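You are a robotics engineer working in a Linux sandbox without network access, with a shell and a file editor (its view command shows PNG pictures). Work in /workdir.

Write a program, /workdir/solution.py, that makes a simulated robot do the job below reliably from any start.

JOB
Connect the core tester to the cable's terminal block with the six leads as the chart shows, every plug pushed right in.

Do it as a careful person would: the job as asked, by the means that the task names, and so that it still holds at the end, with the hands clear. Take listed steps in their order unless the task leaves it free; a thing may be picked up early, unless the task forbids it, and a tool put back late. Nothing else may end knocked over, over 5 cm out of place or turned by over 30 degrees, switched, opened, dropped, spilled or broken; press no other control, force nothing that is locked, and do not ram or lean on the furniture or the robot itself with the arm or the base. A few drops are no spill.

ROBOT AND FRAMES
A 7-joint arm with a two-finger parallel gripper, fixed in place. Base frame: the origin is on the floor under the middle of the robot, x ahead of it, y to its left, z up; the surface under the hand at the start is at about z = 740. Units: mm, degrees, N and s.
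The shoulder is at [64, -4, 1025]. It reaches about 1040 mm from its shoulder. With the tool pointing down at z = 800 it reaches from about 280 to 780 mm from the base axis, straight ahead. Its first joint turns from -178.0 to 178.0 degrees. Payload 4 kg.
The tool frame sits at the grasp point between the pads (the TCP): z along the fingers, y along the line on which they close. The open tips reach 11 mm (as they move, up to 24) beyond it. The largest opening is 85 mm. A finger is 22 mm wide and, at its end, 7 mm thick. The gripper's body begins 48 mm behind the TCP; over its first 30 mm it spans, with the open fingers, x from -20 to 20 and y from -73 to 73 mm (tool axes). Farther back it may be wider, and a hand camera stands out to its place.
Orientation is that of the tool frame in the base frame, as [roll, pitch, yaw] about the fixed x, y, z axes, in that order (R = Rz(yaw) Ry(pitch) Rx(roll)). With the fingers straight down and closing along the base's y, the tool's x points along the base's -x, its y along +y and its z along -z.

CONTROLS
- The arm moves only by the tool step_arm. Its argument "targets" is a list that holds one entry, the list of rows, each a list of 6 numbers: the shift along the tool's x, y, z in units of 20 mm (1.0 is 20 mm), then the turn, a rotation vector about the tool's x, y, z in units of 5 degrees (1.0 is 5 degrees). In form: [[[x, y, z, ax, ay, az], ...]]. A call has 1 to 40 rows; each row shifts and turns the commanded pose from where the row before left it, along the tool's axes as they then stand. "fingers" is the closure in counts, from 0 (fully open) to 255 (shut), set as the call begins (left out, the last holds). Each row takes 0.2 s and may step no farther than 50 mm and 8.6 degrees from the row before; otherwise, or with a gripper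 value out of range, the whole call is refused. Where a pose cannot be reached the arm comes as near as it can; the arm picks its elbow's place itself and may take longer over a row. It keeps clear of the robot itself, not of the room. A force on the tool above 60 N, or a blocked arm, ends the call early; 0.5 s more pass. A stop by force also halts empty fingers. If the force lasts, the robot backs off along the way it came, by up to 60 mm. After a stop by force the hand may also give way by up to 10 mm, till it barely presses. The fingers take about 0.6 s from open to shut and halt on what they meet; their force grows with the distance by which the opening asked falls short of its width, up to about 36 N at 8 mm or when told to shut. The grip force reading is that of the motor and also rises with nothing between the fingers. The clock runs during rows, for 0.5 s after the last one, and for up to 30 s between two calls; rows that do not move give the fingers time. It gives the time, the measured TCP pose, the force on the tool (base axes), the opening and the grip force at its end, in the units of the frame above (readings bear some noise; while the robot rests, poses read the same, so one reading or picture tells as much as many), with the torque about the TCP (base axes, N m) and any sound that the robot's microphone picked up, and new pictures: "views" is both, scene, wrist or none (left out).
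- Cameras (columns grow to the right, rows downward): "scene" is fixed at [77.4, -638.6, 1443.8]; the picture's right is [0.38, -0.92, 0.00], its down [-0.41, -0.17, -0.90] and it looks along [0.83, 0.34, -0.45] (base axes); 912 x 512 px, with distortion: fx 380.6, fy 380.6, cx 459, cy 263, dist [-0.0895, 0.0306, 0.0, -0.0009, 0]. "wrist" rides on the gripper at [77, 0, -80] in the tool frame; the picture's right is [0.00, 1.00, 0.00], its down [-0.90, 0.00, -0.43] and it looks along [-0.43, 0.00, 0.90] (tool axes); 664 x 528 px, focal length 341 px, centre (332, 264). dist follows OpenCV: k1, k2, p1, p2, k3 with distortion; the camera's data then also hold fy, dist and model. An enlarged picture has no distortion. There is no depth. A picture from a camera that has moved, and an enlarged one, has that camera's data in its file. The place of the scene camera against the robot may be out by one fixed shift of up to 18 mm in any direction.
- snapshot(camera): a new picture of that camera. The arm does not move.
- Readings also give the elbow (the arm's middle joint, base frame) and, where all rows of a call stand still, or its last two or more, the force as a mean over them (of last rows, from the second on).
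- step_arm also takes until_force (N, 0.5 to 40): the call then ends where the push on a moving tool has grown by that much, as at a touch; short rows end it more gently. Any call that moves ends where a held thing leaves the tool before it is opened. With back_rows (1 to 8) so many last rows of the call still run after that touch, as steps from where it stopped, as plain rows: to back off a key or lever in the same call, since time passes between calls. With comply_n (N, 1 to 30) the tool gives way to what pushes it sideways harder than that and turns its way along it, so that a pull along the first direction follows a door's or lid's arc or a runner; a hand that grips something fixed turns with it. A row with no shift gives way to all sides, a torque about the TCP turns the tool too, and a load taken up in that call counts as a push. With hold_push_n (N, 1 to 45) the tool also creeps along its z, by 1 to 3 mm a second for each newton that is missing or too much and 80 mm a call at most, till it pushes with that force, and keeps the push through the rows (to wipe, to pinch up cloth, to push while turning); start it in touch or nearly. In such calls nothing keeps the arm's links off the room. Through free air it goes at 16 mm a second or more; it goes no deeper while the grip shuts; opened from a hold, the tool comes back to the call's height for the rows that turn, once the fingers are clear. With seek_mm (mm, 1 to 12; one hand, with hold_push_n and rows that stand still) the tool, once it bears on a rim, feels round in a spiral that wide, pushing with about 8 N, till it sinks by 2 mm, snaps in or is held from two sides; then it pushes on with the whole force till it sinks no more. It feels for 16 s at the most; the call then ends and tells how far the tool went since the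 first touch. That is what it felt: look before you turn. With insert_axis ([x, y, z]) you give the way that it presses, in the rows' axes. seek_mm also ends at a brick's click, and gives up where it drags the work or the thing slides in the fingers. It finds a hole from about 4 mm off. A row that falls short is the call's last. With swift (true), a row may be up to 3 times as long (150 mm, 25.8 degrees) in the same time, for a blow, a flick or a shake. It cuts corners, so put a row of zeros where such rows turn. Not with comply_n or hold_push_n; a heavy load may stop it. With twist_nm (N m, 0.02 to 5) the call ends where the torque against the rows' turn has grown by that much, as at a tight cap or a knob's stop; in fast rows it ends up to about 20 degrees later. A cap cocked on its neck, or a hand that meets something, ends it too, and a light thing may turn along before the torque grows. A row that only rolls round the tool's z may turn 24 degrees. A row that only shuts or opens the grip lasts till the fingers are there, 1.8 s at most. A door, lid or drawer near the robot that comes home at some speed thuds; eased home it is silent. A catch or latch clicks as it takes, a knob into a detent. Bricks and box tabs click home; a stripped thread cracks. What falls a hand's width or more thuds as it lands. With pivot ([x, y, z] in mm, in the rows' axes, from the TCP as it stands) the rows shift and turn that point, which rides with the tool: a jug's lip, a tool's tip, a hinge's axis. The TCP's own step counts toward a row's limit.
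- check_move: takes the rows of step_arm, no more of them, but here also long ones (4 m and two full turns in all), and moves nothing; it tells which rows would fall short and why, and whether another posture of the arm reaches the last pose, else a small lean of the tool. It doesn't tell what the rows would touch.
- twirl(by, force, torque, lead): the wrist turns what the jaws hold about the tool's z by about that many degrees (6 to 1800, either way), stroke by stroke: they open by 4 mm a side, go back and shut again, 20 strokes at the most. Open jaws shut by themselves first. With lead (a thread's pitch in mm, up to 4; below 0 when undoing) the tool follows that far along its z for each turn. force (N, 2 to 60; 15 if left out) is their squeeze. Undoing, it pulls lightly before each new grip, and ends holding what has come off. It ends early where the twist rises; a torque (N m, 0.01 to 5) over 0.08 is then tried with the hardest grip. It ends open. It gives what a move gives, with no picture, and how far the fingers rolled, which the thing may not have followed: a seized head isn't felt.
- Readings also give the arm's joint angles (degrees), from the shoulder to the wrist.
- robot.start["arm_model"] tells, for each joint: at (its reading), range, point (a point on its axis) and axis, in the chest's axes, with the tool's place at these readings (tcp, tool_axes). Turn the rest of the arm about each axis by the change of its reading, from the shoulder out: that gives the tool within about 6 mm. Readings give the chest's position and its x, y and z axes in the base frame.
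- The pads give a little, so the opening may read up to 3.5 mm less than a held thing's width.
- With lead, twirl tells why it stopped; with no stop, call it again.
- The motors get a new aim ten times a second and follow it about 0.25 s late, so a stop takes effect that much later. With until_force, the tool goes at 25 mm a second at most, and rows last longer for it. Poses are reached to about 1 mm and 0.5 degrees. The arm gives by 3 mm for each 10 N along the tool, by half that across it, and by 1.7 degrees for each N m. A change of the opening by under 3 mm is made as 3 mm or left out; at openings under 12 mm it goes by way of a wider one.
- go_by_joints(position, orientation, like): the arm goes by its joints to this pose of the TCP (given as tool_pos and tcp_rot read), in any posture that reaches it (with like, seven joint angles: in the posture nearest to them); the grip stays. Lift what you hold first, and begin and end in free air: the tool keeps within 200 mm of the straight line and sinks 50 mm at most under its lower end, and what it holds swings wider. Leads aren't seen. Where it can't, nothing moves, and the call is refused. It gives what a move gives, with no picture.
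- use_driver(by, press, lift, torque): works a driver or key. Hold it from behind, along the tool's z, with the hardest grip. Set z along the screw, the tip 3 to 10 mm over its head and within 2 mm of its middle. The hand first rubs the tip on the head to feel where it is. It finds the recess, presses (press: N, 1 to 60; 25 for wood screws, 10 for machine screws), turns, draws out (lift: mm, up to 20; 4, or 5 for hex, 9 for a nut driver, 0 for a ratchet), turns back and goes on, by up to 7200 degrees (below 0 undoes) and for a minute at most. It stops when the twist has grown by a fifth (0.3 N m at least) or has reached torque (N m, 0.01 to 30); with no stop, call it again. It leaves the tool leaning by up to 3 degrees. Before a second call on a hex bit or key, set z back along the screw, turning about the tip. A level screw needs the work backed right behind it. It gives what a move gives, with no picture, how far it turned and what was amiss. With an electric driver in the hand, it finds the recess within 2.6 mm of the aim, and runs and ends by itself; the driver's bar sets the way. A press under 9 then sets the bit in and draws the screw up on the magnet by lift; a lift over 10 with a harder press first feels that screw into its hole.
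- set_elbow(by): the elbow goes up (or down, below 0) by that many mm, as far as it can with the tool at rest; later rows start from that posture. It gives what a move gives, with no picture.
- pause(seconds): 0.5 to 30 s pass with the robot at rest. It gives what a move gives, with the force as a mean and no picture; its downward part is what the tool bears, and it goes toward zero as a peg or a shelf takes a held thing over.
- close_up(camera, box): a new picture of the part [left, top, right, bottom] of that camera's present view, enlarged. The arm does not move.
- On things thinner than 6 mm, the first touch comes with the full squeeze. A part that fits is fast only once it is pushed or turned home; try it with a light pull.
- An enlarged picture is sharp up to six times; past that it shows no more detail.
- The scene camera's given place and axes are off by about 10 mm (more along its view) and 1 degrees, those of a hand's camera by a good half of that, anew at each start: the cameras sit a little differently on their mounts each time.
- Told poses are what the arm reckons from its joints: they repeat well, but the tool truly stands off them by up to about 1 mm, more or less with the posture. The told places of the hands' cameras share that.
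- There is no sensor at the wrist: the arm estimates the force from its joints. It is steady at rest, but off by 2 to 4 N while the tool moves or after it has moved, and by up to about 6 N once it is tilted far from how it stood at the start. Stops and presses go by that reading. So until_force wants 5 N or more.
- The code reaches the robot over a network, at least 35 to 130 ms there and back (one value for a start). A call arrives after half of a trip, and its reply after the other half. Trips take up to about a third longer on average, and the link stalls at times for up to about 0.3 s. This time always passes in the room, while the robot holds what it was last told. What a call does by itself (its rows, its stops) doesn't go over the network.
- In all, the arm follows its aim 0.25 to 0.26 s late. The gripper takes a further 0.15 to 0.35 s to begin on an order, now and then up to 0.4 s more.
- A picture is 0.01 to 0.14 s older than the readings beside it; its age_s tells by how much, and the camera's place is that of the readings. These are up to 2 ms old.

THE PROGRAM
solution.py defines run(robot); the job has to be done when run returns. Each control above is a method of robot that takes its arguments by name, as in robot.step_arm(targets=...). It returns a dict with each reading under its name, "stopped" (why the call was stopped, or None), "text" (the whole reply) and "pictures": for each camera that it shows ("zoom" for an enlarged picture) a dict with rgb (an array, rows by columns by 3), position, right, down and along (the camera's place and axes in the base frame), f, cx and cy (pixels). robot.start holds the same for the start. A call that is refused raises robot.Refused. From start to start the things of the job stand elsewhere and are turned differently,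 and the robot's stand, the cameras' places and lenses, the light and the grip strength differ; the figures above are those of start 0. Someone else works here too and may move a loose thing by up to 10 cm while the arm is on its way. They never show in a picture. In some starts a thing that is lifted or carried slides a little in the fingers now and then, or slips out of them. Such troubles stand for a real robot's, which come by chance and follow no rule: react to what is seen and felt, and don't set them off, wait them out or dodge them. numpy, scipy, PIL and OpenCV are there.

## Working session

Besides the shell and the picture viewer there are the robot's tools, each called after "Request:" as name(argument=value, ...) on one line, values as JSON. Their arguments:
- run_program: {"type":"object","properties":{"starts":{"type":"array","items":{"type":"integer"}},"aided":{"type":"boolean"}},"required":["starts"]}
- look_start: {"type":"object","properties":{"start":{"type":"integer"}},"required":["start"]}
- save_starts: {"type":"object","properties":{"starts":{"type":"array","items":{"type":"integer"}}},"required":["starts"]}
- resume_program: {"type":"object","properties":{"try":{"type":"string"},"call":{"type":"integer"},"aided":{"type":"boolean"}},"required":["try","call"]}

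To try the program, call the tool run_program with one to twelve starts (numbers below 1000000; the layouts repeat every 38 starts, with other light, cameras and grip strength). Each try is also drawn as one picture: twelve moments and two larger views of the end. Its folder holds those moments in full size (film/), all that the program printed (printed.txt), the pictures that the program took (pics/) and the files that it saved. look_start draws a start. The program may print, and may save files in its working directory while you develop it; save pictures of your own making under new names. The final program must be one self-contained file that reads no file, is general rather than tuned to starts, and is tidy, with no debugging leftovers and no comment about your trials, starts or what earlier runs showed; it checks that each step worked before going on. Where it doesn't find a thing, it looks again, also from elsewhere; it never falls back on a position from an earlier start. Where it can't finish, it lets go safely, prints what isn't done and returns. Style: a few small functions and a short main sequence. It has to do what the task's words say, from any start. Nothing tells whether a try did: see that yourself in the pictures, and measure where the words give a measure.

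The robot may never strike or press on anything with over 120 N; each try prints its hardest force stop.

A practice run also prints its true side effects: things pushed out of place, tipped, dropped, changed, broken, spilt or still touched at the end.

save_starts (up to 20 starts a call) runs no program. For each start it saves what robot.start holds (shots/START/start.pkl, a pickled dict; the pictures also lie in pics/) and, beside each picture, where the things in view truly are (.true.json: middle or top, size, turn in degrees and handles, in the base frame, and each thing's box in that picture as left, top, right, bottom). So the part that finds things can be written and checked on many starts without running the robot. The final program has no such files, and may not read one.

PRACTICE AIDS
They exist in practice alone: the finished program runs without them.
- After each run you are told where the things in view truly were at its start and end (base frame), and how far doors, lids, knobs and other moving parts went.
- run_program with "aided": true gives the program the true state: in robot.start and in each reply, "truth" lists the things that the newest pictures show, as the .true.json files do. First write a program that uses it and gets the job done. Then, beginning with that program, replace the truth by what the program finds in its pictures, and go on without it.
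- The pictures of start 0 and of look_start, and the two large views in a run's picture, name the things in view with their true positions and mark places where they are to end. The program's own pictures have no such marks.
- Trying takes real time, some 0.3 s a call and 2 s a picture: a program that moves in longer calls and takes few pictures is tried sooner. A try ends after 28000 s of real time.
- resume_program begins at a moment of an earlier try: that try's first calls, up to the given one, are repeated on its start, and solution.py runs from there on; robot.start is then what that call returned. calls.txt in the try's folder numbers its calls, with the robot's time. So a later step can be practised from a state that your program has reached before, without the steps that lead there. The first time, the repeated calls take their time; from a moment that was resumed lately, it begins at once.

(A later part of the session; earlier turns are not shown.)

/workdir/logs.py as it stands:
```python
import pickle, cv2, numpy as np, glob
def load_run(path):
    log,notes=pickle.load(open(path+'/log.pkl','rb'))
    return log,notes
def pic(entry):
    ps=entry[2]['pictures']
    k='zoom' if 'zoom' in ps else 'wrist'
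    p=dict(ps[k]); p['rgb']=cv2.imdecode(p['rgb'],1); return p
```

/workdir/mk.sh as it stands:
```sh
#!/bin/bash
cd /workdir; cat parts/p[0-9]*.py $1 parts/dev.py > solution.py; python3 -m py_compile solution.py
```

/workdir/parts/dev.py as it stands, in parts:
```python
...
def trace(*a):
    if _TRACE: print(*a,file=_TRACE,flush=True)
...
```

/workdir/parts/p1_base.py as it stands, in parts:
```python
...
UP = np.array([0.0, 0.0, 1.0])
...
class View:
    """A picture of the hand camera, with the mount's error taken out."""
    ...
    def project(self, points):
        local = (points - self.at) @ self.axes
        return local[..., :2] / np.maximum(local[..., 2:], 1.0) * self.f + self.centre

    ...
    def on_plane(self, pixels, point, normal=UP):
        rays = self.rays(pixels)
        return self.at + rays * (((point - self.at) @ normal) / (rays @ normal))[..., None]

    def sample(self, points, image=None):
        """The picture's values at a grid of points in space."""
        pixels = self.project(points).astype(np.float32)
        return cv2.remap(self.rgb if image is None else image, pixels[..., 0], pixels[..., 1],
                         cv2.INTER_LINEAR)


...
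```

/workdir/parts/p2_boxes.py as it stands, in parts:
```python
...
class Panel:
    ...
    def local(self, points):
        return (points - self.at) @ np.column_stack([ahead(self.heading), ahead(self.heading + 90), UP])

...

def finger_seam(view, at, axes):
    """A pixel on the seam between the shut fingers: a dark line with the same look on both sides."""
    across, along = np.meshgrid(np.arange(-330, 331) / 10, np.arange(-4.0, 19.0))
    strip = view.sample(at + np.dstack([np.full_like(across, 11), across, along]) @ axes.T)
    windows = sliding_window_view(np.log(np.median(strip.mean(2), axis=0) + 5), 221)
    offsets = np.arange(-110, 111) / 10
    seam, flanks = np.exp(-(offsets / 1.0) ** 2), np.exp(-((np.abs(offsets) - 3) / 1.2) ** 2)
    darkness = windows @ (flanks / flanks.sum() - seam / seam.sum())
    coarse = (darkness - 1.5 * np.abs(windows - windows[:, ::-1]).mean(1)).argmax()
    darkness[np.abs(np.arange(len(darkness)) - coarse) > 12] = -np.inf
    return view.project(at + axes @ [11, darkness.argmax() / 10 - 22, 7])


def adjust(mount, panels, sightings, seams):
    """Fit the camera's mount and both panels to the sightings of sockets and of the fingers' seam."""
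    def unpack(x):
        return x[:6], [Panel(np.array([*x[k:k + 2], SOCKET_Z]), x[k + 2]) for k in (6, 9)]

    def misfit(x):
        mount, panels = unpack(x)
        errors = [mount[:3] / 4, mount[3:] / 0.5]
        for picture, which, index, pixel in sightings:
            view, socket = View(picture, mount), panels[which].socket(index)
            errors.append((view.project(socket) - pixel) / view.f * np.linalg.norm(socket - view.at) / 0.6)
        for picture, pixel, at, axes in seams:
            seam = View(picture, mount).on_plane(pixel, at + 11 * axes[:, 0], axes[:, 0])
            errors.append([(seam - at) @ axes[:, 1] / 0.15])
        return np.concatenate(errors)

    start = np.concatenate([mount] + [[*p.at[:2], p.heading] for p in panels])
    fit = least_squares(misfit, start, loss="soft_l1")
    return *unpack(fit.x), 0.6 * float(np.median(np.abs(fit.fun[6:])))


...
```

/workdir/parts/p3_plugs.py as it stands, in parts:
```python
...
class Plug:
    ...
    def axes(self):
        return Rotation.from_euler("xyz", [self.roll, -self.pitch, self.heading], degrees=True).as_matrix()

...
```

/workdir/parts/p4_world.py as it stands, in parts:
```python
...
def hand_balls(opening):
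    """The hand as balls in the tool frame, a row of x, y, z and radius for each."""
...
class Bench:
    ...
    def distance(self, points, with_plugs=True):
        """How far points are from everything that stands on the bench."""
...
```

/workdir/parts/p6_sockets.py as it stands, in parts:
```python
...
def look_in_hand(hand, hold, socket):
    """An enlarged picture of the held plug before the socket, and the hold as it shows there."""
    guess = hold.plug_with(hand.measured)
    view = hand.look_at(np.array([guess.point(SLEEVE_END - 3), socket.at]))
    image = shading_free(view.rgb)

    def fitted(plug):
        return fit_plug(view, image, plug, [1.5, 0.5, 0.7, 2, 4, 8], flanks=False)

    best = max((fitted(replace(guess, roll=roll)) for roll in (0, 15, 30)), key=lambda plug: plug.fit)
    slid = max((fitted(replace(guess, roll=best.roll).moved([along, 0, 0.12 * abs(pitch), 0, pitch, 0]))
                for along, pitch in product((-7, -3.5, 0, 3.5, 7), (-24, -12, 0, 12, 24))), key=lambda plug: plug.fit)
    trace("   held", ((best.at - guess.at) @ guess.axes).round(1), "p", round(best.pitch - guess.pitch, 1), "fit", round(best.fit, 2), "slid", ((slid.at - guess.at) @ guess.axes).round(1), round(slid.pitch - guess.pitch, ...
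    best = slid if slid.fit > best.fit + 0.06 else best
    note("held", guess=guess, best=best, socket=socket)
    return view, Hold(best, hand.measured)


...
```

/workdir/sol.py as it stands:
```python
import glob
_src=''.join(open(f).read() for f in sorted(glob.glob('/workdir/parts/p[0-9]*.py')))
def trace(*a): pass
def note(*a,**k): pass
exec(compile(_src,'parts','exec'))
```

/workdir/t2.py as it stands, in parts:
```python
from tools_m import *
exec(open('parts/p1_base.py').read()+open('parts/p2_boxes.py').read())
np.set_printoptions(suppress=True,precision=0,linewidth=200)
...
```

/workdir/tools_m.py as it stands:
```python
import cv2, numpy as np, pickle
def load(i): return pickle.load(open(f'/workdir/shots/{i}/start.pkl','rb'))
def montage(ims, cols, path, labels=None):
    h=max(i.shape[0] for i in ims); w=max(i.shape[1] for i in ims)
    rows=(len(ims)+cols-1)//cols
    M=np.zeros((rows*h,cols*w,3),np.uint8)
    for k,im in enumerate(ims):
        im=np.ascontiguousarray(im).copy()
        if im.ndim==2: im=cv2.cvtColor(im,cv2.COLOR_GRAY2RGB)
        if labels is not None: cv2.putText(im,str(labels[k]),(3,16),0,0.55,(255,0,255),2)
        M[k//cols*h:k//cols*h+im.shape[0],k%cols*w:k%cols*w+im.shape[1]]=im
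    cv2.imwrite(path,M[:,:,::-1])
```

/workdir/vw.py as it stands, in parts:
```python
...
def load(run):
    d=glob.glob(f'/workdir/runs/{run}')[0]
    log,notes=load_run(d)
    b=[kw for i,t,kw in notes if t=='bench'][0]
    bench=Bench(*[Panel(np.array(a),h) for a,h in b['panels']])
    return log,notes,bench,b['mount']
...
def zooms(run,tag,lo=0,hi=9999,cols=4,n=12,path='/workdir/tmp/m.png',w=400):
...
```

View /workdir/tmp/m.png

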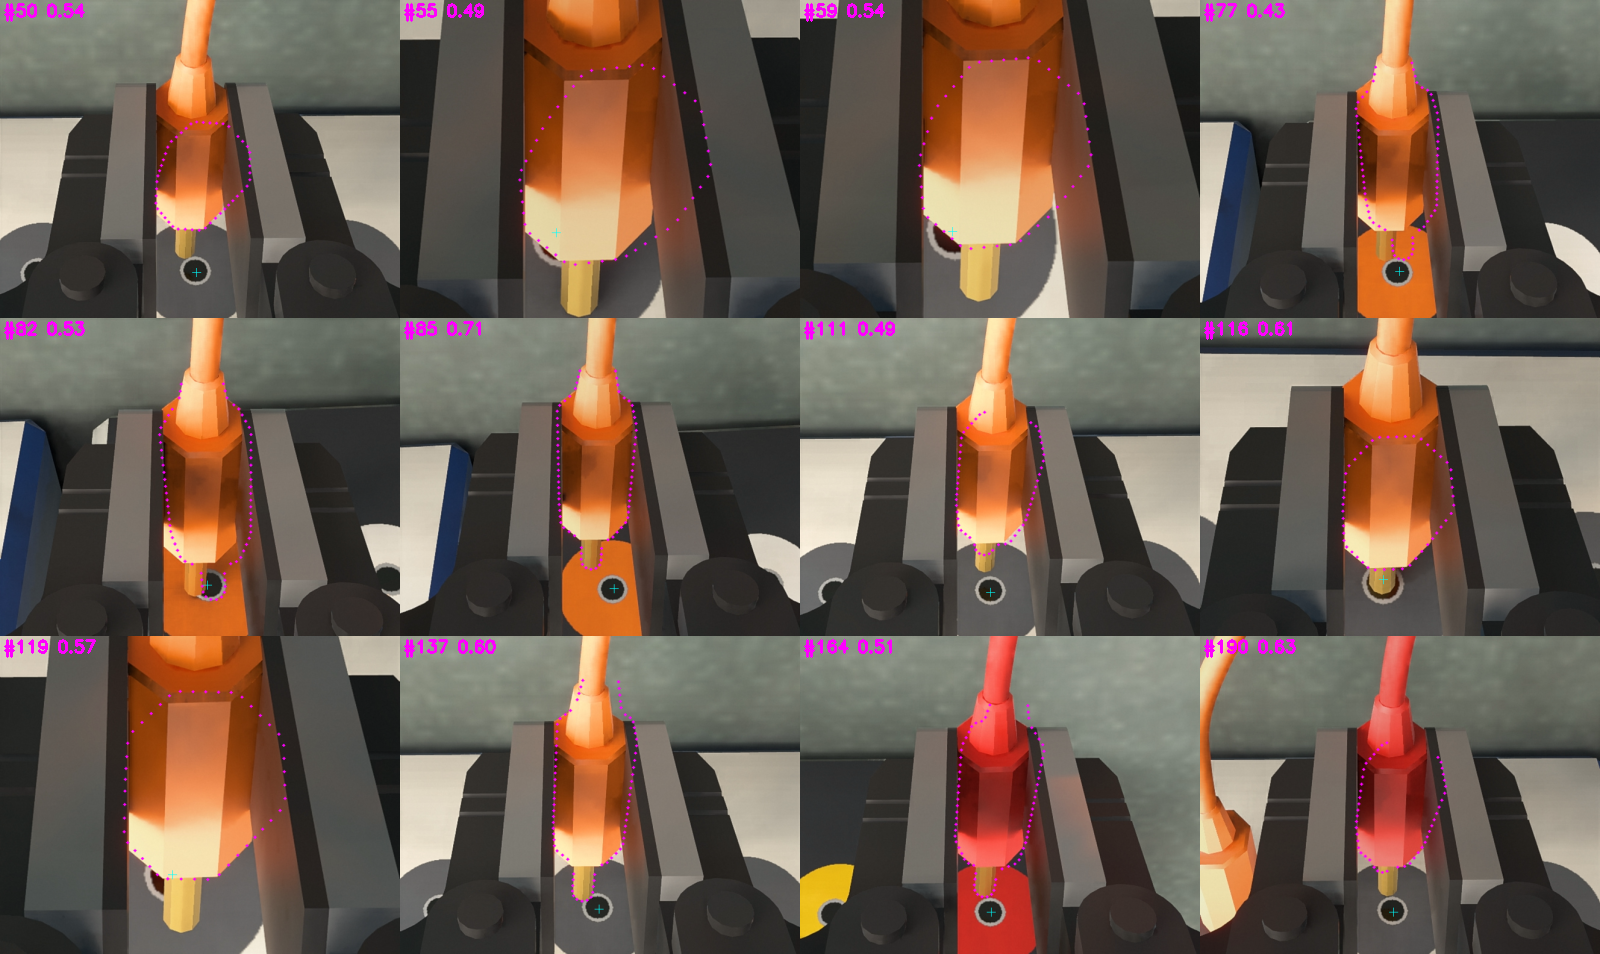

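```bash
cd /workdir && cat > t_seam.py <<'E'
from vw import *
import re
ims=[];lab=[]
for d in sorted(glob.glob('runs/01[45]_*')):
    log,notes,bench,mount=load(d.split('/')[-1])
    i=next(i for i,e in enumerate(log) if e[0]=='snapshot' and log[i-1][2].get('grip_width',99)<3)
    r=log[i-1][2]; at=np.array(r['tool_pos']); ax=Rotation.from_euler('xyz',r['tcp_rot'],degrees=True).as_matrix()
    v=View(pic(log[i]),mount)
    lat=[float(re.findall(r'-?[\d.]+',l)[1]) for l in open(d+'/trace.txt') if l.startswith('   held')]
    px=finger_seam(v,at,ax); s=(v.on_plane(px,at+11*ax[:,0],ax[:,0])-at)@ax[:,1]
    print(d[-7:],mount.round(1),'seam resid',round(s,2),'held lat med',np.median(lat).round(2),'w',r['grip_width'],'age',log[i][2]['pictures']['wrist'].get('age_s'))
    if d.split('start')[1] in sys.argv[1:]:
        a,b=np.meshgrid(np.arange(-200,201)/10,np.arange(26,-14,-0.1))
        im=v.sample(at+np.dstack([np.full_like(a,11),a,b])@ax.T); im=np.uint8(255*(im/255.)**0.6); im[::6,200]=(255,0,255)
        ims.append(im); lab.append(d[-7:])
montage(ims,3,'tmp/m.png',lab)
E
python3 t_seam.py 28 1 25 29 22 9
```

```text
_start1 [-12.2  -1.5  11.5  -0.3  -0.6   0.8] seam resid 6.99 held lat med -0.65 w 0.0 age 0.041
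start14 [  1.2   4.2 -10.2  -0.2   0.    0.1] seam resid 0.01 held lat med -0.3 w 0.0 age 0.028
start15 [ 2.9  2.9  7.9  0.1 -0.3 -0.1] seam resid -0.09 held lat med -0.2 w 0.0 age 0.034
start16 [-6.3  3.4  2.4 -0.1  0.4  0.8] seam resid 0.0 held lat med -0.25 w 0.0 age 0.038
start17 [-0.1  1.3  0.8  0.7  0.3  0.4] seam resid 0.01 held lat med -0.3 w 0.0 age 0.025
start18 [ 2.5  8.2 -6.1 -0.2  0.3 -0.5] seam resid 0.1 held lat med 0.2 w 0.0 age 0.025
start34 [-3.8  3.8 -1.2  0.3 -0.5 -0.2] seam resid 0.1 held lat med 0.2 w 0.0 age 0.098
_start4 [ 1.9 -2.9  3.3  0.1  0.1  0.5] seam resid 0.2 held lat med 0.05 w 0.0 age 0.028
_start5 [  0.4   3.2 -13.7  -0.3  -0.4  -0.7] seam resid -0.09 held lat med 0.05 w 0.0 age 0.032
_start7 [-1.3 -6.5 -2.7 -0.2 -0.1 -0.4] seam resid -0.01 held lat med -0.2 w 0.0 age 0.037
_start8 [-1.4 -4.3 -0.9  0.  -0.1 -0.3] seam resid 0.09 held lat med 0.2 w 0.0 age 0.086
_start9 [-8.5 -4.8 -6.3  0.1 -0.5 -0.3] seam resid 0.1 held lat med -0.2 w 0.0 age 0.107
start19 [-8.7  2.  -4.7  0.3  0.5  1.4] seam resid -0.0 held lat med 0.0 w 0.0 age 0.048
start20 [-0.6 -0.1  3.5 -0.4  0.   0.1] seam resid 0.09 held lat med -0.25 w 0.0 age 0.037
start21 [-2.8  1.   6.4 -0.5  0.2 -0.1] seam resid 0.0 held lat med -0.05 w 0.0 age 0.05
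start22 [-3.3  0.5 11.4  0.3  0.  -0.3] seam resid 0.1 held lat med -0.25 w 0.0 age 0.024
start23 [ 0.4 -3.9 11.7 -0.3 -0.2  0.3] seam resid -0.09 held lat med -0.15 w 0.0 age 0.045
start24 [  0.8  -6.4 -17.7  -0.7   0.   -0.3] seam resid 0.2 held lat med 0.0 w 0.0 age 0.114
start25 [ 1.5 -4.9 -6.4 -0.3  0.1 -0.6] seam resid 7.1 held lat med -0.7 w 0.0 age 0.022
start26 [ 2.4 -0.9  0.6 -0.1  0.4 -0.1] seam resid 0.01 held lat med -0.1 w 0.0 age 0.035
start27 [ 0.4  5.2 -6.3  0.3 -0.2  0.2] seam resid 0.0 held lat med -0.05 w 0.0 age 0.034
start28 [-8.1  0.4  4.2  0.4  0.7  0.2] seam resid 5.8 held lat med -0.15 w 0.0 age 0.03
start29 [-0.2 -2.2 -2.8  0.1  0.1  0.1] seam resid 0.0 held lat med 0.0 w 0.0 age 0.029
start30 [-7.5 -6.  -2.8 -0.3  0.   0.1] seam resid 0.2 held lat med 0.3 w 0.0 age 0.038
```

View /workdir/tmp/m.png

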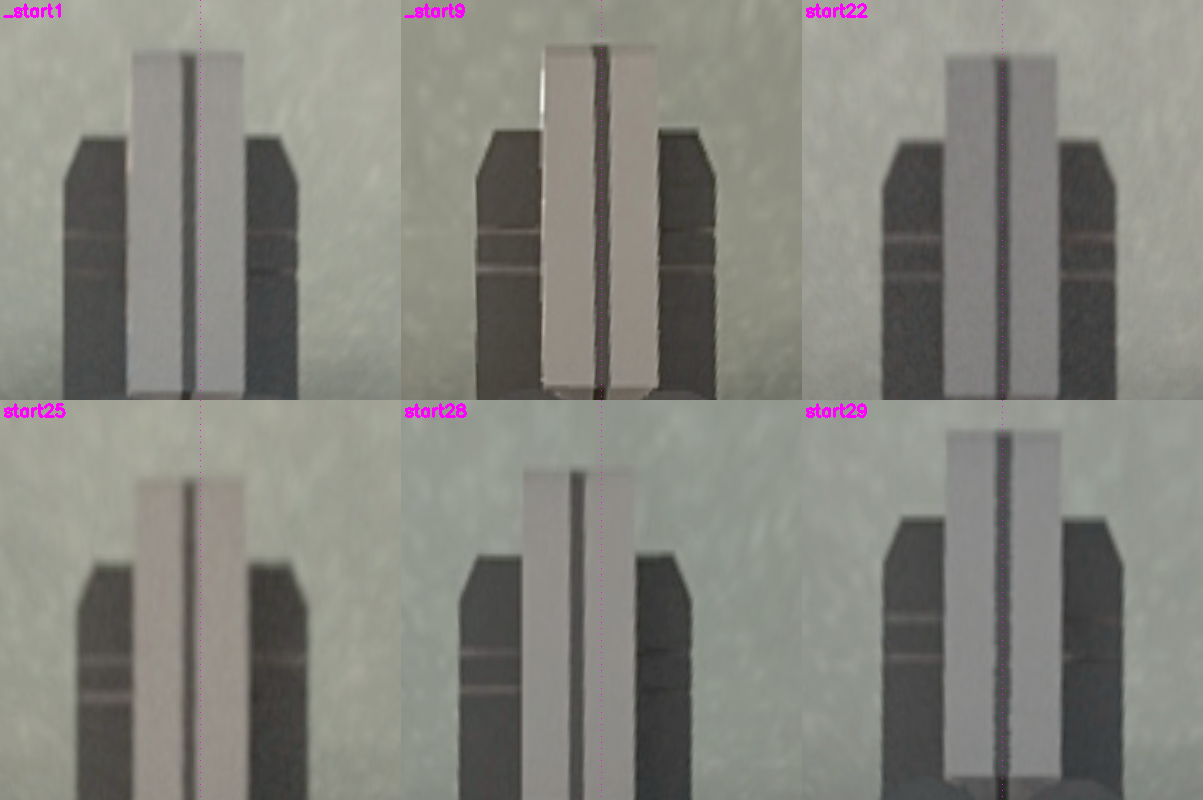

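```bash
cd /workdir && cat > t_seam2.py <<'E'
from vw import *
for d in ['014_start1','015_start25','015_start28','015_start29']:
    log,notes,bench,mount=load(d)
    i=next(i for i,e in enumerate(log) if e[0]=='snapshot' and log[i-1][2].get('grip_width',99)<3)
    r=log[i-1][2]; at=np.array(r['tool_pos']); axes=Rotation.from_euler('xyz',r['tcp_rot'],degrees=True).as_matrix()
    view=View(pic(log[i]),mount)
    across, along = np.meshgrid(np.arange(-330, 331) / 10, np.arange(-4.0, 19.0))
    strip = view.sample(at + np.dstack([np.full_like(across, 11), across, along]) @ axes.T)
    prof=np.median(strip.mean(2), axis=0)
    windows = sliding_window_view(np.log(prof + 5), 221)
    offsets = np.arange(-110, 111) / 10
    seam, flanks = np.exp(-(offsets / 1.0) ** 2), np.exp(-((np.abs(offsets) - 3) / 1.2) ** 2)
    darkness = windows @ (flanks / flanks.sum() - seam / seam.sum())
    asym=np.abs(windows - windows[:, ::-1]).mean(1)
    print(d,prof[180:480:10].round().astype(int).tolist())
    for k in range(1,len(darkness)-1):
        if darkness[k]>max(darkness[k-1],darkness[k+1],0.15): print('   ',k/10-22,darkness[k].round(2),asym[k].round(2))
    print('   coarse',(darkness-1.5*asym).argmax()/10-22)
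E
python3 t_seam2.py
```

```text
014_start1 [115, 116, 38, 37, 36, 35, 35, 32, 100, 102, 103, 102, 102, 89, 37, 103, 103, 102, 103, 104, 28, 29, 30, 31, 39, 110, 117, 118, 118, 119]
    -11.8 0.47 0.43
    -9.0 0.51 0.44
    -1.1000000000000014 0.58 0.15
    7.0 0.83 0.24
   coarse 7.0
015_start25 [111, 110, 112, 89, 49, 39, 40, 41, 50, 100, 100, 101, 101, 85, 39, 96, 100, 101, 99, 100, 44, 25, 27, 27, 31, 57, 106, 108, 110, 109]
    -9.2 0.66 0.17
    -1.1000000000000014 0.5 0.18
    7.100000000000001 0.85 0.21
   coarse 7.399999999999999
015_start28 [103, 81, 44, 33, 33, 32, 31, 50, 95, 96, 95, 96, 44, 38, 96, 95, 95, 95, 96, 19, 21, 22, 25, 26, 95, 97, 99, 99, 97, 98]
    -10.3 0.6 0.25
    -2.3999999999999986 0.6 0.17
    5.800000000000001 0.9 0.2
   coarse 6.0
015_start29 [103, 103, 103, 70, 34, 33, 33, 31, 30, 40, 93, 91, 92, 91, 87, 35, 78, 92, 92, 92, 92, 46, 26, 26, 27, 28, 29, 52, 102, 102]
    -7.6 0.52 0.4
    0.0 0.6 0.09
    7.800000000000001 0.6 0.41
   coarse 0.0
```

```bash
cd /workdir && python3 - <<'E'
def sub(f,a,b):
    s=open(f).read(); assert s.count(a)==1,(f,a,s.count(a)); open(f,'w').write(s.replace(a,b))
s=open('parts/p2_boxes.py').read()
a=s.index('def finger_seam'); b=s.index('def adjust')
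s=s[:a]+'''def finger_seam(view, at, axes):
    """A pixel on the seam of the shut fingers: a thin dark line between two pale tips with dark backs."""
    across, along = np.meshgrid(np.arange(-330, 331) / 10, np.arange(-4.0, 15.0))
    strip = view.sample(at + np.dstack([np.full_like(across, 11), across, along]) @ axes.T)
    windows = sliding_window_view(np.log(np.median(strip.mean(2), axis=0) + 5), 221)
    offsets = np.arange(-110, 111) / 10
    seam = windows @ np.exp(-offsets ** 2) / np.exp(-offsets ** 2).sum()
    tips = windows[:, np.abs(np.abs(offsets) - 3.1) < 1.4].min(1)
    backs = np.maximum(windows[:, offsets < -7].mean(1), windows[:, offsets > 7].mean(1))
    coarse = (2 * tips - seam - backs).argmax()
    seam[np.abs(np.arange(len(seam)) - coarse) > 12] = np.inf
    return view.project(at + axes @ [11, seam.argmin() / 10 - 22, 7])


'''+s[b:]
open('parts/p2_boxes.py','w').write(s)
sub('parts/p2_boxes.py','''    """Fit the camera's mount and both panels to the sightings of sockets and of the fingers' seam."""''',
 '''    """Fit the camera's mount and both panels to the sightings of sockets and of the fingers' seam.

    Returns the mount, the panels and the error that is left.
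    """''')
sub('parts/p2_boxes.py','''    return *unpack(fit.x), 0.6 * float(np.median(np.abs(fit.fun[6:])))''','''    return *unpack(fit.x), max(0.6 * np.median(np.abs(fit.fun[6:])), 0.15 * abs(fit.fun[-1]))''')
sub('parts/p6_sockets.py','''    best = slid if slid.fit > best.fit + 0.06 else best''','''    best = slid if slid.fit > max(best.fit + 0.06, 0.62) else best''')
E
./mk.sh; python3 t_seam.py 28 | awk '{for(i=1;i<=NF;i++) if($i=="resid") printf "%s:%s ",$1,$(i+1)}'; echo; cat t_cal3.py | head -40
for x in 28:141 28:215 28:632 28:897 19:127 24:425 21:304 26:131; do echo "== $x"; grep -B2 -A1 "#${x#*:} " runs/015_start${x%:*}/trace.txt | sed 's/  */ /g; s/J \[[^]]*\]//' | cut -c1-200; done
```

```text
_start1:-1.11 start14:-0.09 start15:-0.09 start16:0.0 start17:0.01 start18:0.1 start34:0.1 _start4:0.2 _start5:-0.09 _start7:-0.01 _start8:0.09 _start9:0.1 start19:-0.0 start20:0.09 start21:0.0 start22:0.0 start23:-0.09 start24:0.2 start25:-1.1 start26:0.01 start27:0.0 start28:-2.5 start29:0.0 start30:0.2 
from vw import *
log,notes,bench,mount=load(sys.argv[1])
ims=[];lab=[]
for i,e in enumerate(log[:notes[0][0]+1]):
    if e[0]=='snapshot':
        v=View(pic(e),mount); im=v.rgb.copy()
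        for p in bench.panels:
            for k in range(6):
                q=v.project(p.socket(k)); cv2.drawMarker(im,(int(q[0]),int(q[1])),(0,255,255),0,10,1)
        at=np.array(log[i-1][2]['tool_pos']); ax=Rotation.from_euler('xyz',log[i-1][2]['tcp_rot'],degrees=True).as_matrix()
        for z in (-4,7,19):
            q=v.project(at+ax@[11,0,z]); cv2.drawMarker(im,(int(q[0]),int(q[1])),(255,0,255),0,10,1)
        ims.append(im); lab.append(str(i))
montage(ims[-9:],3,'tmp/m.png',lab[-9:])
== 28:141
 #140 t214.9 n2 [519.8, -97.5, 806.0] [-179.8, 11.4, -178.4] F [-1.4, -0.7, -1.8] w 12.5 
 at [-1.2 0. 0.2]
 #141 t217.0 n6 [526.0, -97.8, 806.8] [-179.8, 11.3, -178.3] F [-1.3, -3.0, -1.8] w 12.5  stopped in row 6: the force on the tool changed by as much as was asked; the commanded pose now lies on the ro
 in [ 4.9 -0.2 1. ]
== 28:215
FAILED red held
 #214 t316.3 n17 [397.4, 107.9, 781.0] [-179.9, 12.3, -176.4] F [-0.4, -1.2, -2.4] w 12.5 
 #215 t318.0 n5 [397.7, 107.6, 768.3] [-179.9, 12.3, -176.4] F [0.0, -1.5, 1.1] w 12.5  stopped in row 5: the force on the tool changed by as much as was asked; the commanded pose now lies on the ro
 #216 t319.4 n4 [397.7, 107.6, 768.3] [-179.9, 12.3, -176.4] F [0.0, -1.5, 0.9] w 24.4 
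== 28:632
 #630 t900.6 n3 [493.5, -201.4, 789.9] [179.0, 27.0, 149.3] F [3.9, 9.1, 40.7] w 19.7 
 #631 t901.6 n2 [494.2, -200.6, 787.5] [-179.9, 26.5, 149.9] F [1.4, 5.2, 53.1] w 19.1 
 #632 t902.9 n5 [496.4, -198.8, 794.5] [179.3, 27.9, 150.1] F [-4.5, 0.4, 20.3] w 18.0  stops so far: 1, the hardest at 64 N stopped in row 3: the force on the tool passed its limit at 64 N (the readi
 #633 t905.9 n4 [499.1, -195.2, 793.9] [179.9, 27.8, 150.9] F [-2.9, 6.0, 16.7] w 23.5  stops so far: 1, the hardest at 64 N
== 28:897
FAILED green held
 #896 t1316.0 n13 [350.4, 151.7, 781.2] [179.8, 12.3, 158.6] F [0.0, -2.8, 0.6] w 12.5  stops so far: 1, the hardest at 64 N
 #897 t1317.8 n5 [351.0, 152.0, 768.8] [179.8, 12.3, 158.6] F [-1.0, -2.3, 0.9] w 12.5  stops so far: 1, the hardest at 64 N stopped in row 5: the force on the tool changed by as much as was asked; th
 #898 t1319.2 n4 [351.0, 152.0, 768.8] [179.8, 12.3, 158.6] F [-1.1, -2.6, 0.6] w 24.4  stops so far: 1, the hardest at 64 N
== 19:127
 #126 t169.1 n2 [516.5, 64.4, 804.9] [179.8, 15.5, 179.7] F [-1.5, 0.3, -0.1] w 12.2 
 at [-1.2 0.6 0.3]
 #127 t170.9 n6 [522.9, 63.6, 805.4] [179.9, 15.5, 179.7] F [-1.3, -0.3, 1.2] w 12.2  stopped in row 6: the force on the tool changed by as much as was asked; the commanded pose now lies on the ro
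 in [ 5.2 -0.2 0.8]
== 24:425
 #424 t613.8 n3 [284.6, 515.6, 803.4] [179.4, 13.8, -136.5] F [-24.0, -33.3, -1.1] w 7.7 
 push 16.8 41.0 -5.0 -1.0 -1.2
 #425 t615.4 n3 [284.6, 515.7, 803.0] [178.9, 13.4, -137.2] F [-0.4, -2.5, 0.3] w 7.7  stops so far: 1 stopped in row 3: the arm was blocked; the commanded pose is now the measured one
 push 16.7 2.5 -0.0 1.0 -1.6
== 21:304
 #303 t420.3 n2 [400.0, 466.3, 805.6] [179.7, 22.6, -135.3] F [-2.6, 4.3, 3.1] w 13.6 
 at [-1.8 -0.1 -0. ]
 #304 t421.8 n6 [401.7, 468.3, 805.4] [179.7, 22.6, -135.3] F [-1.4, 4.3, 2.2] w 13.6  stopped in row 5: the force on the tool changed by as much as was asked; the commanded pose now lies on the ro
 in [ 0.8 0.1 -0.2]
== 26:131
 #130 t189.8 n3 [568.2, 53.3, 803.4] [179.8, 15.5, 179.6] F [-4.3, -0.4, 1.0] w 12.9 
 at [-2.3 0.4 0.3]
 #131 t191.2 n7 [568.6, 53.4, 803.5] [179.8, 15.5, 179.6] F [-1.8, -0.3, 1.6] w 12.9  stopped in row 4: the force on the tool changed by as much as was asked; the commanded pose now lies on the ro
 in [-1.9 0.5 0.4]
```

```bash
cd /workdir && grep -B9 -A6 "#632 " runs/015_start28/trace.txt | sed 's/  */ /g; s/J \[[^]]*\]//' | cut -c1-150; cat > t_x.py <<'E'
from vw import *
log,notes,bench,mount=load('015_start28')
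i,t,kw=[n for n in notes if n[1]=='towplan' and n[0]<632 and n[2]['plan']][-1]
bench.plugged=set([n for n in notes if n[1]=='sight' and n[0]<=i][-1][2]['plugged'])
v=View(pic(log[i]),mount); im=v.rgb.copy()
for p,c in zip(kw['plan'],((255,0,255),(0,255,255),(0,0,0))):
    q=v.project(p*[1,1,0]+743*UP); cv2.drawMarker(im,(int(q[0]),int(q[1])),c,0,14,2)
r=log[631][2]; ax=Rotation.from_euler('xyz',r['tcp_rot'],degrees=True).as_matrix()
for y in (-13,13):
    q=v.project(r['tool_pos']+ax@[0,y,22]); cv2.circle(im,(int(q[0]),int(q[1])),4,(255,0,0),1)
print(bench.plugged,bench.frame.local(np.array(r['tool_pos'])),r['torque'])
b=hand_balls(19); c=np.array(r['tool_pos'])+b[:,:3]@ax.T; d=bench.distance(c)-b[:,3]; k=d.argsort()[:3]; print(d[k].round(1),b[k].round(),bench.frame.local(c[k]).round())
i2=[n[0] for n in notes if n[1]=='sight' and n[0]>632][0]
montage([im,View(pic(log[i2]),mount).rgb],2,'tmp/m.png',['a','b'])
E
python3 t_x.py
```

```text
 sees [('green', 136.0, -256.0, -32, 0.88), ('green', 116.0, -289.0, -34, 0.86)]
 #625 t890.4 n15 [672.1, -244.1, 957.5] [-179.8, 0.2, -89.7] F [-1.5, -2.9, -0.8] w 29.3 
 sees [('green', 117.0, -287.0, -34, 0.95), ('green', 137.0, -255.0, -32, 0.85)]
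tow green [ 135. -257. 7.] by [ -67. -196. 27.] to [-135. -160. 35.] lands [-100. -365. 27.]
 #627 t895.7 n21 [494.4, -197.6, 816.7] [-179.9, 26.0, 150.3] F [-0.5, -1.9, -0.6] w 17.1 
 #628 t897.0 n3 [498.0, -194.9, 794.5] [179.5, 27.3, 150.6] F [-3.5, 1.6, 21.8] w 18.3 
 #629 t898.9 n3 [501.9, -191.1, 788.9] [179.5, 26.8, 150.7] F [8.3, 10.8, 29.0] w 21.5 
 #630 t900.6 n3 [493.5, -201.4, 789.9] [179.0, 27.0, 149.3] F [3.9, 9.1, 40.7] w 19.7 
 #631 t901.6 n2 [494.2, -200.6, 787.5] [-179.9, 26.5, 149.9] F [1.4, 5.2, 53.1] w 19.1 
 #632 t902.9 n5 [496.4, -198.8, 794.5] [179.3, 27.9, 150.1] F [-4.5, 0.4, 20.3] w 18.0  stops so far: 1, the hardest at 64 N stopped in row 3: the for
 #633 t905.9 n4 [499.1, -195.2, 793.9] [179.9, 27.8, 150.9] F [-2.9, 6.0, 16.7] w 23.5  stops so far: 1, the hardest at 64 N
 #634 t907.4 n4 [480.4, -191.7, 819.6] [-179.4, 26.8, 150.4] F [-1.8, -2.8, -2.7] w 21.5  stops so far: 1, the hardest at 64 N
 #635 t908.6 n3 [480.8, -191.7, 860.6] [-179.4, 26.8, 150.4] F [-1.6, -2.2, -1.3] w 21.5  stops so far: 1, the hardest at 64 N
 #636 t913.1 n19 [582.9, 442.4, 980.2] [-179.9, 8.9, 179.7] F [-2.2, -3.1, -1.3] w 29.6  stops so far: 1, the hardest at 64 N
 #637 t914.3 n3 [574.3, 445.0, 993.5] [179.8, 10.1, -179.8] F [-1.1, -2.2, -0.8] w 29.6  stops so far: 1, the hardest at 64 N
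 sees [('blue', 113.0, 447.0, -4, 0.89), ('blue', 115.0, 485.0, -4, 0.87)]
{('yellow', 0), ('orange', 1), ('white', 1), ('yellow', 1), ('orange', 0), ('red', 1), ('white', 0), ('red', 0)} [ -67.50261247 -198.29993491   47.5       ] [0.47, -1.47, 0.43]
[4.9 5.8 6.2] [[-8. 13. 20.  4.]
 [-8. 13. 14.  4.]
 [-4. 16.  7.  7.]] [[ -47. -195.   33.]
 [ -50. -193.   39.]
 [ -54. -187.   43.]]
```

View /workdir/tmp/m.png

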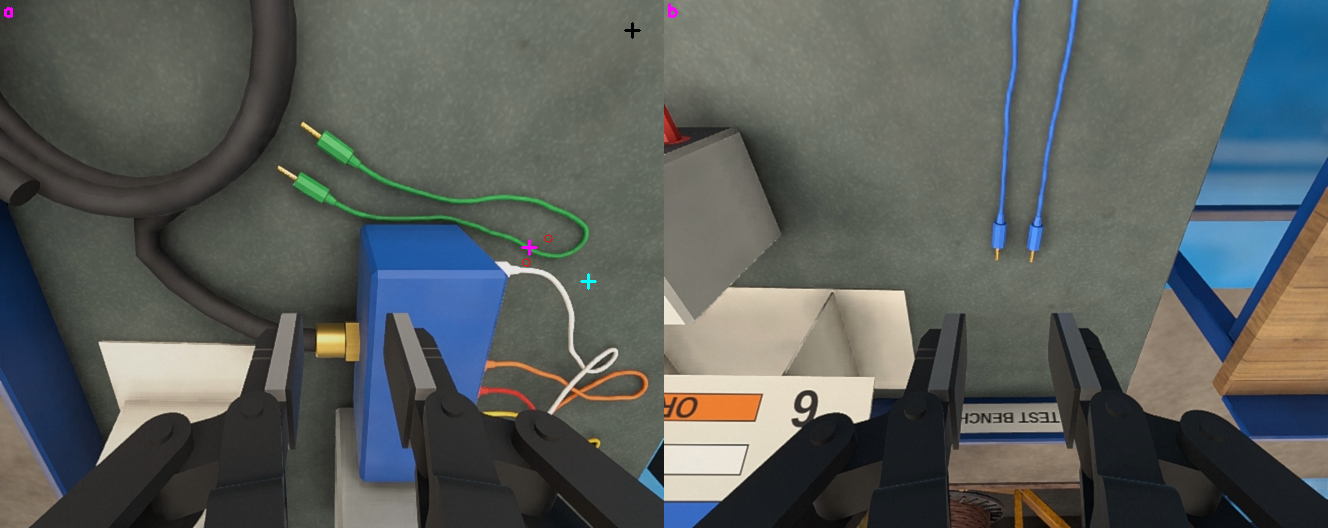

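```bash
cd /workdir && python3 - <<'E'
import glob,numpy as np
for d in sorted(glob.glob('runs/01[45]_*')):
    L=open(d+'/trace.txt').read().split('\n'); F=[]
    for k,l in enumerate(L):
        if 'heard: snap' in l:
            prev=[x for x in L[max(0,k-2):k] if x.startswith('   push')]
            F.append(float(prev[0].split()[2]) if prev else -1)
    print(d[-7:],len(F),round(max(F)),round(np.median(F)),end=' | ')
E
echo; for x in 26:131 21:304 24:149; do grep -B22 -A30 "#${x#*:} " runs/015_start${x%:*}/trace.txt | grep -E '^(connect|MISS|   held|   hole|   in |   at)' | sed 's/  */ /g' | cut -c1-100; echo; done;  python3 -c "
from vw import *
import cv2
zooms('015_start26','held',115,140,cols=4,n=4,path='/workdir/tmp/a.png')
zooms('015_start21','held',298,312,cols=4,n=4,path='/workdir/tmp/b.png')
zooms('015_start24','held',143,158,cols=4,n=4,path='/workdir/tmp/c.png')
I=[cv2.imread('/workdir/tmp/%s.png'%c) for c in 'abc']; I=[cv2.copyMakeBorder(i,0,0,0,1600-i.shape[1],0) for i in I]; cv2.imwrite('/workdir/tmp/m.png',np.vstack(I))"
```

```text
_start1 12 16 11 | start14 12 15 8 | start15 12 17 13 | start16 12 15 8 | start17 12 19 10 | start18 12 16 8 | start34 12 14 7 | _start4 12 15 11 | _start5 12 18 12 | _start7 12 15 8 | _start8 12 19 11 | _start9 12 13 7 | start19 12 21 11 | start20 12 18 10 | start21 12 14 7 | start22 12 15 9 | start23 12 17 10 | start24 12 14 9 | start25 9 18 11 | start26 12 19 11 | start27 12 18 9 | start28 12 23 13 | start29 12 13 8 | start30 12 16 7 | 
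connect orange 1
 held [ 0.1 0. -0.3] p -0.7 fit 0.88 slid [ 0.1 0. -0.3] -0.7 0.88 
 hole 0.89 right 0.2 down 0.2
 at [-0.9 0.1 0.3]
 in [ 4.4 -0.2 0. ]
 held [-1. 0.1 -0.3] p -2.8 fit 0.71 slid [-0.9 0.1 -0.3] -2.9 0.71 
MISS
 held [ 1.4 -0. -0.2] p 3.4 fit 0.65 slid [ 2.8 -0.4 -0.8] 5.0 0.64 
 hole 0.66 right 0.3 down 0.3
 at [-2.3 0.4 0.3]
 in [-1.9 0.5 0.4]
 held [ 0.4 -0.4 -0.6] p 0.9 fit 0.69 slid [ 0.4 -0.4 -0.6] 0.8 0.7 
MISS
 held [ 0. -0.3 -0.5] p 1.8 fit 0.71 slid [-0.1 -0.2 -0.5] 1.8 0.73 
 hole 0.95 right 0.1 down 0.4
 at [-1.8 0.1 0.2]
 in [ 5.2 -0. 0.2]

connect blue 0
 held [ 0.1 -0.3 0.2] p -0.0 fit 0.84 slid [-0.9 -0.4 0.7] -0.6 0.85 
 hole 1.01 right 0.2 down -0.1
 at [-1.8 -0.1 -0. ]
 in [ 0.8 0.1 -0.2]
 held [-0.3 0.2 0.1] p 0.6 fit 0.88 slid [-0.3 0.2 0.1] 0.6 0.88 
MISS
 held [ 0.1 -0.1 0.2] p -0.4 fit 0.87 slid [ 0.1 -0.1 0.2] -0.4 0.88 
 hole 1.05 right -0.1 down -0.2
 at [-1.6 0.2 0.3]
 in [ 5.1 -0.2 -0. ]

connect red 0
 held [-1.9 0. -1.4] p -1.4 fit 0.69 slid [-1.9 0. -1.4] -1.4 0.69 
 hole 1.05 right 0.1 down 0.6
 at [-1.8 0.4 -0.5]
 in [-0.8 0.3 0.2]
 held [ 1.1 -0.3 -0.4] p 1.4 fit 0.69 slid [-0.6 -0. 0.6] -1.0 0.76 SLID
MISS
 held [ 0.7 -0.1 -0.4] p 1.9 fit 0.74 slid [ 1.8 -0.4 -1. ] 2.3 0.75 
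 hole 0.99 right 0.2 down 0.2
 at [-1.7 -0.5 0.7]
 in [5.3 0.1 0.3]
```

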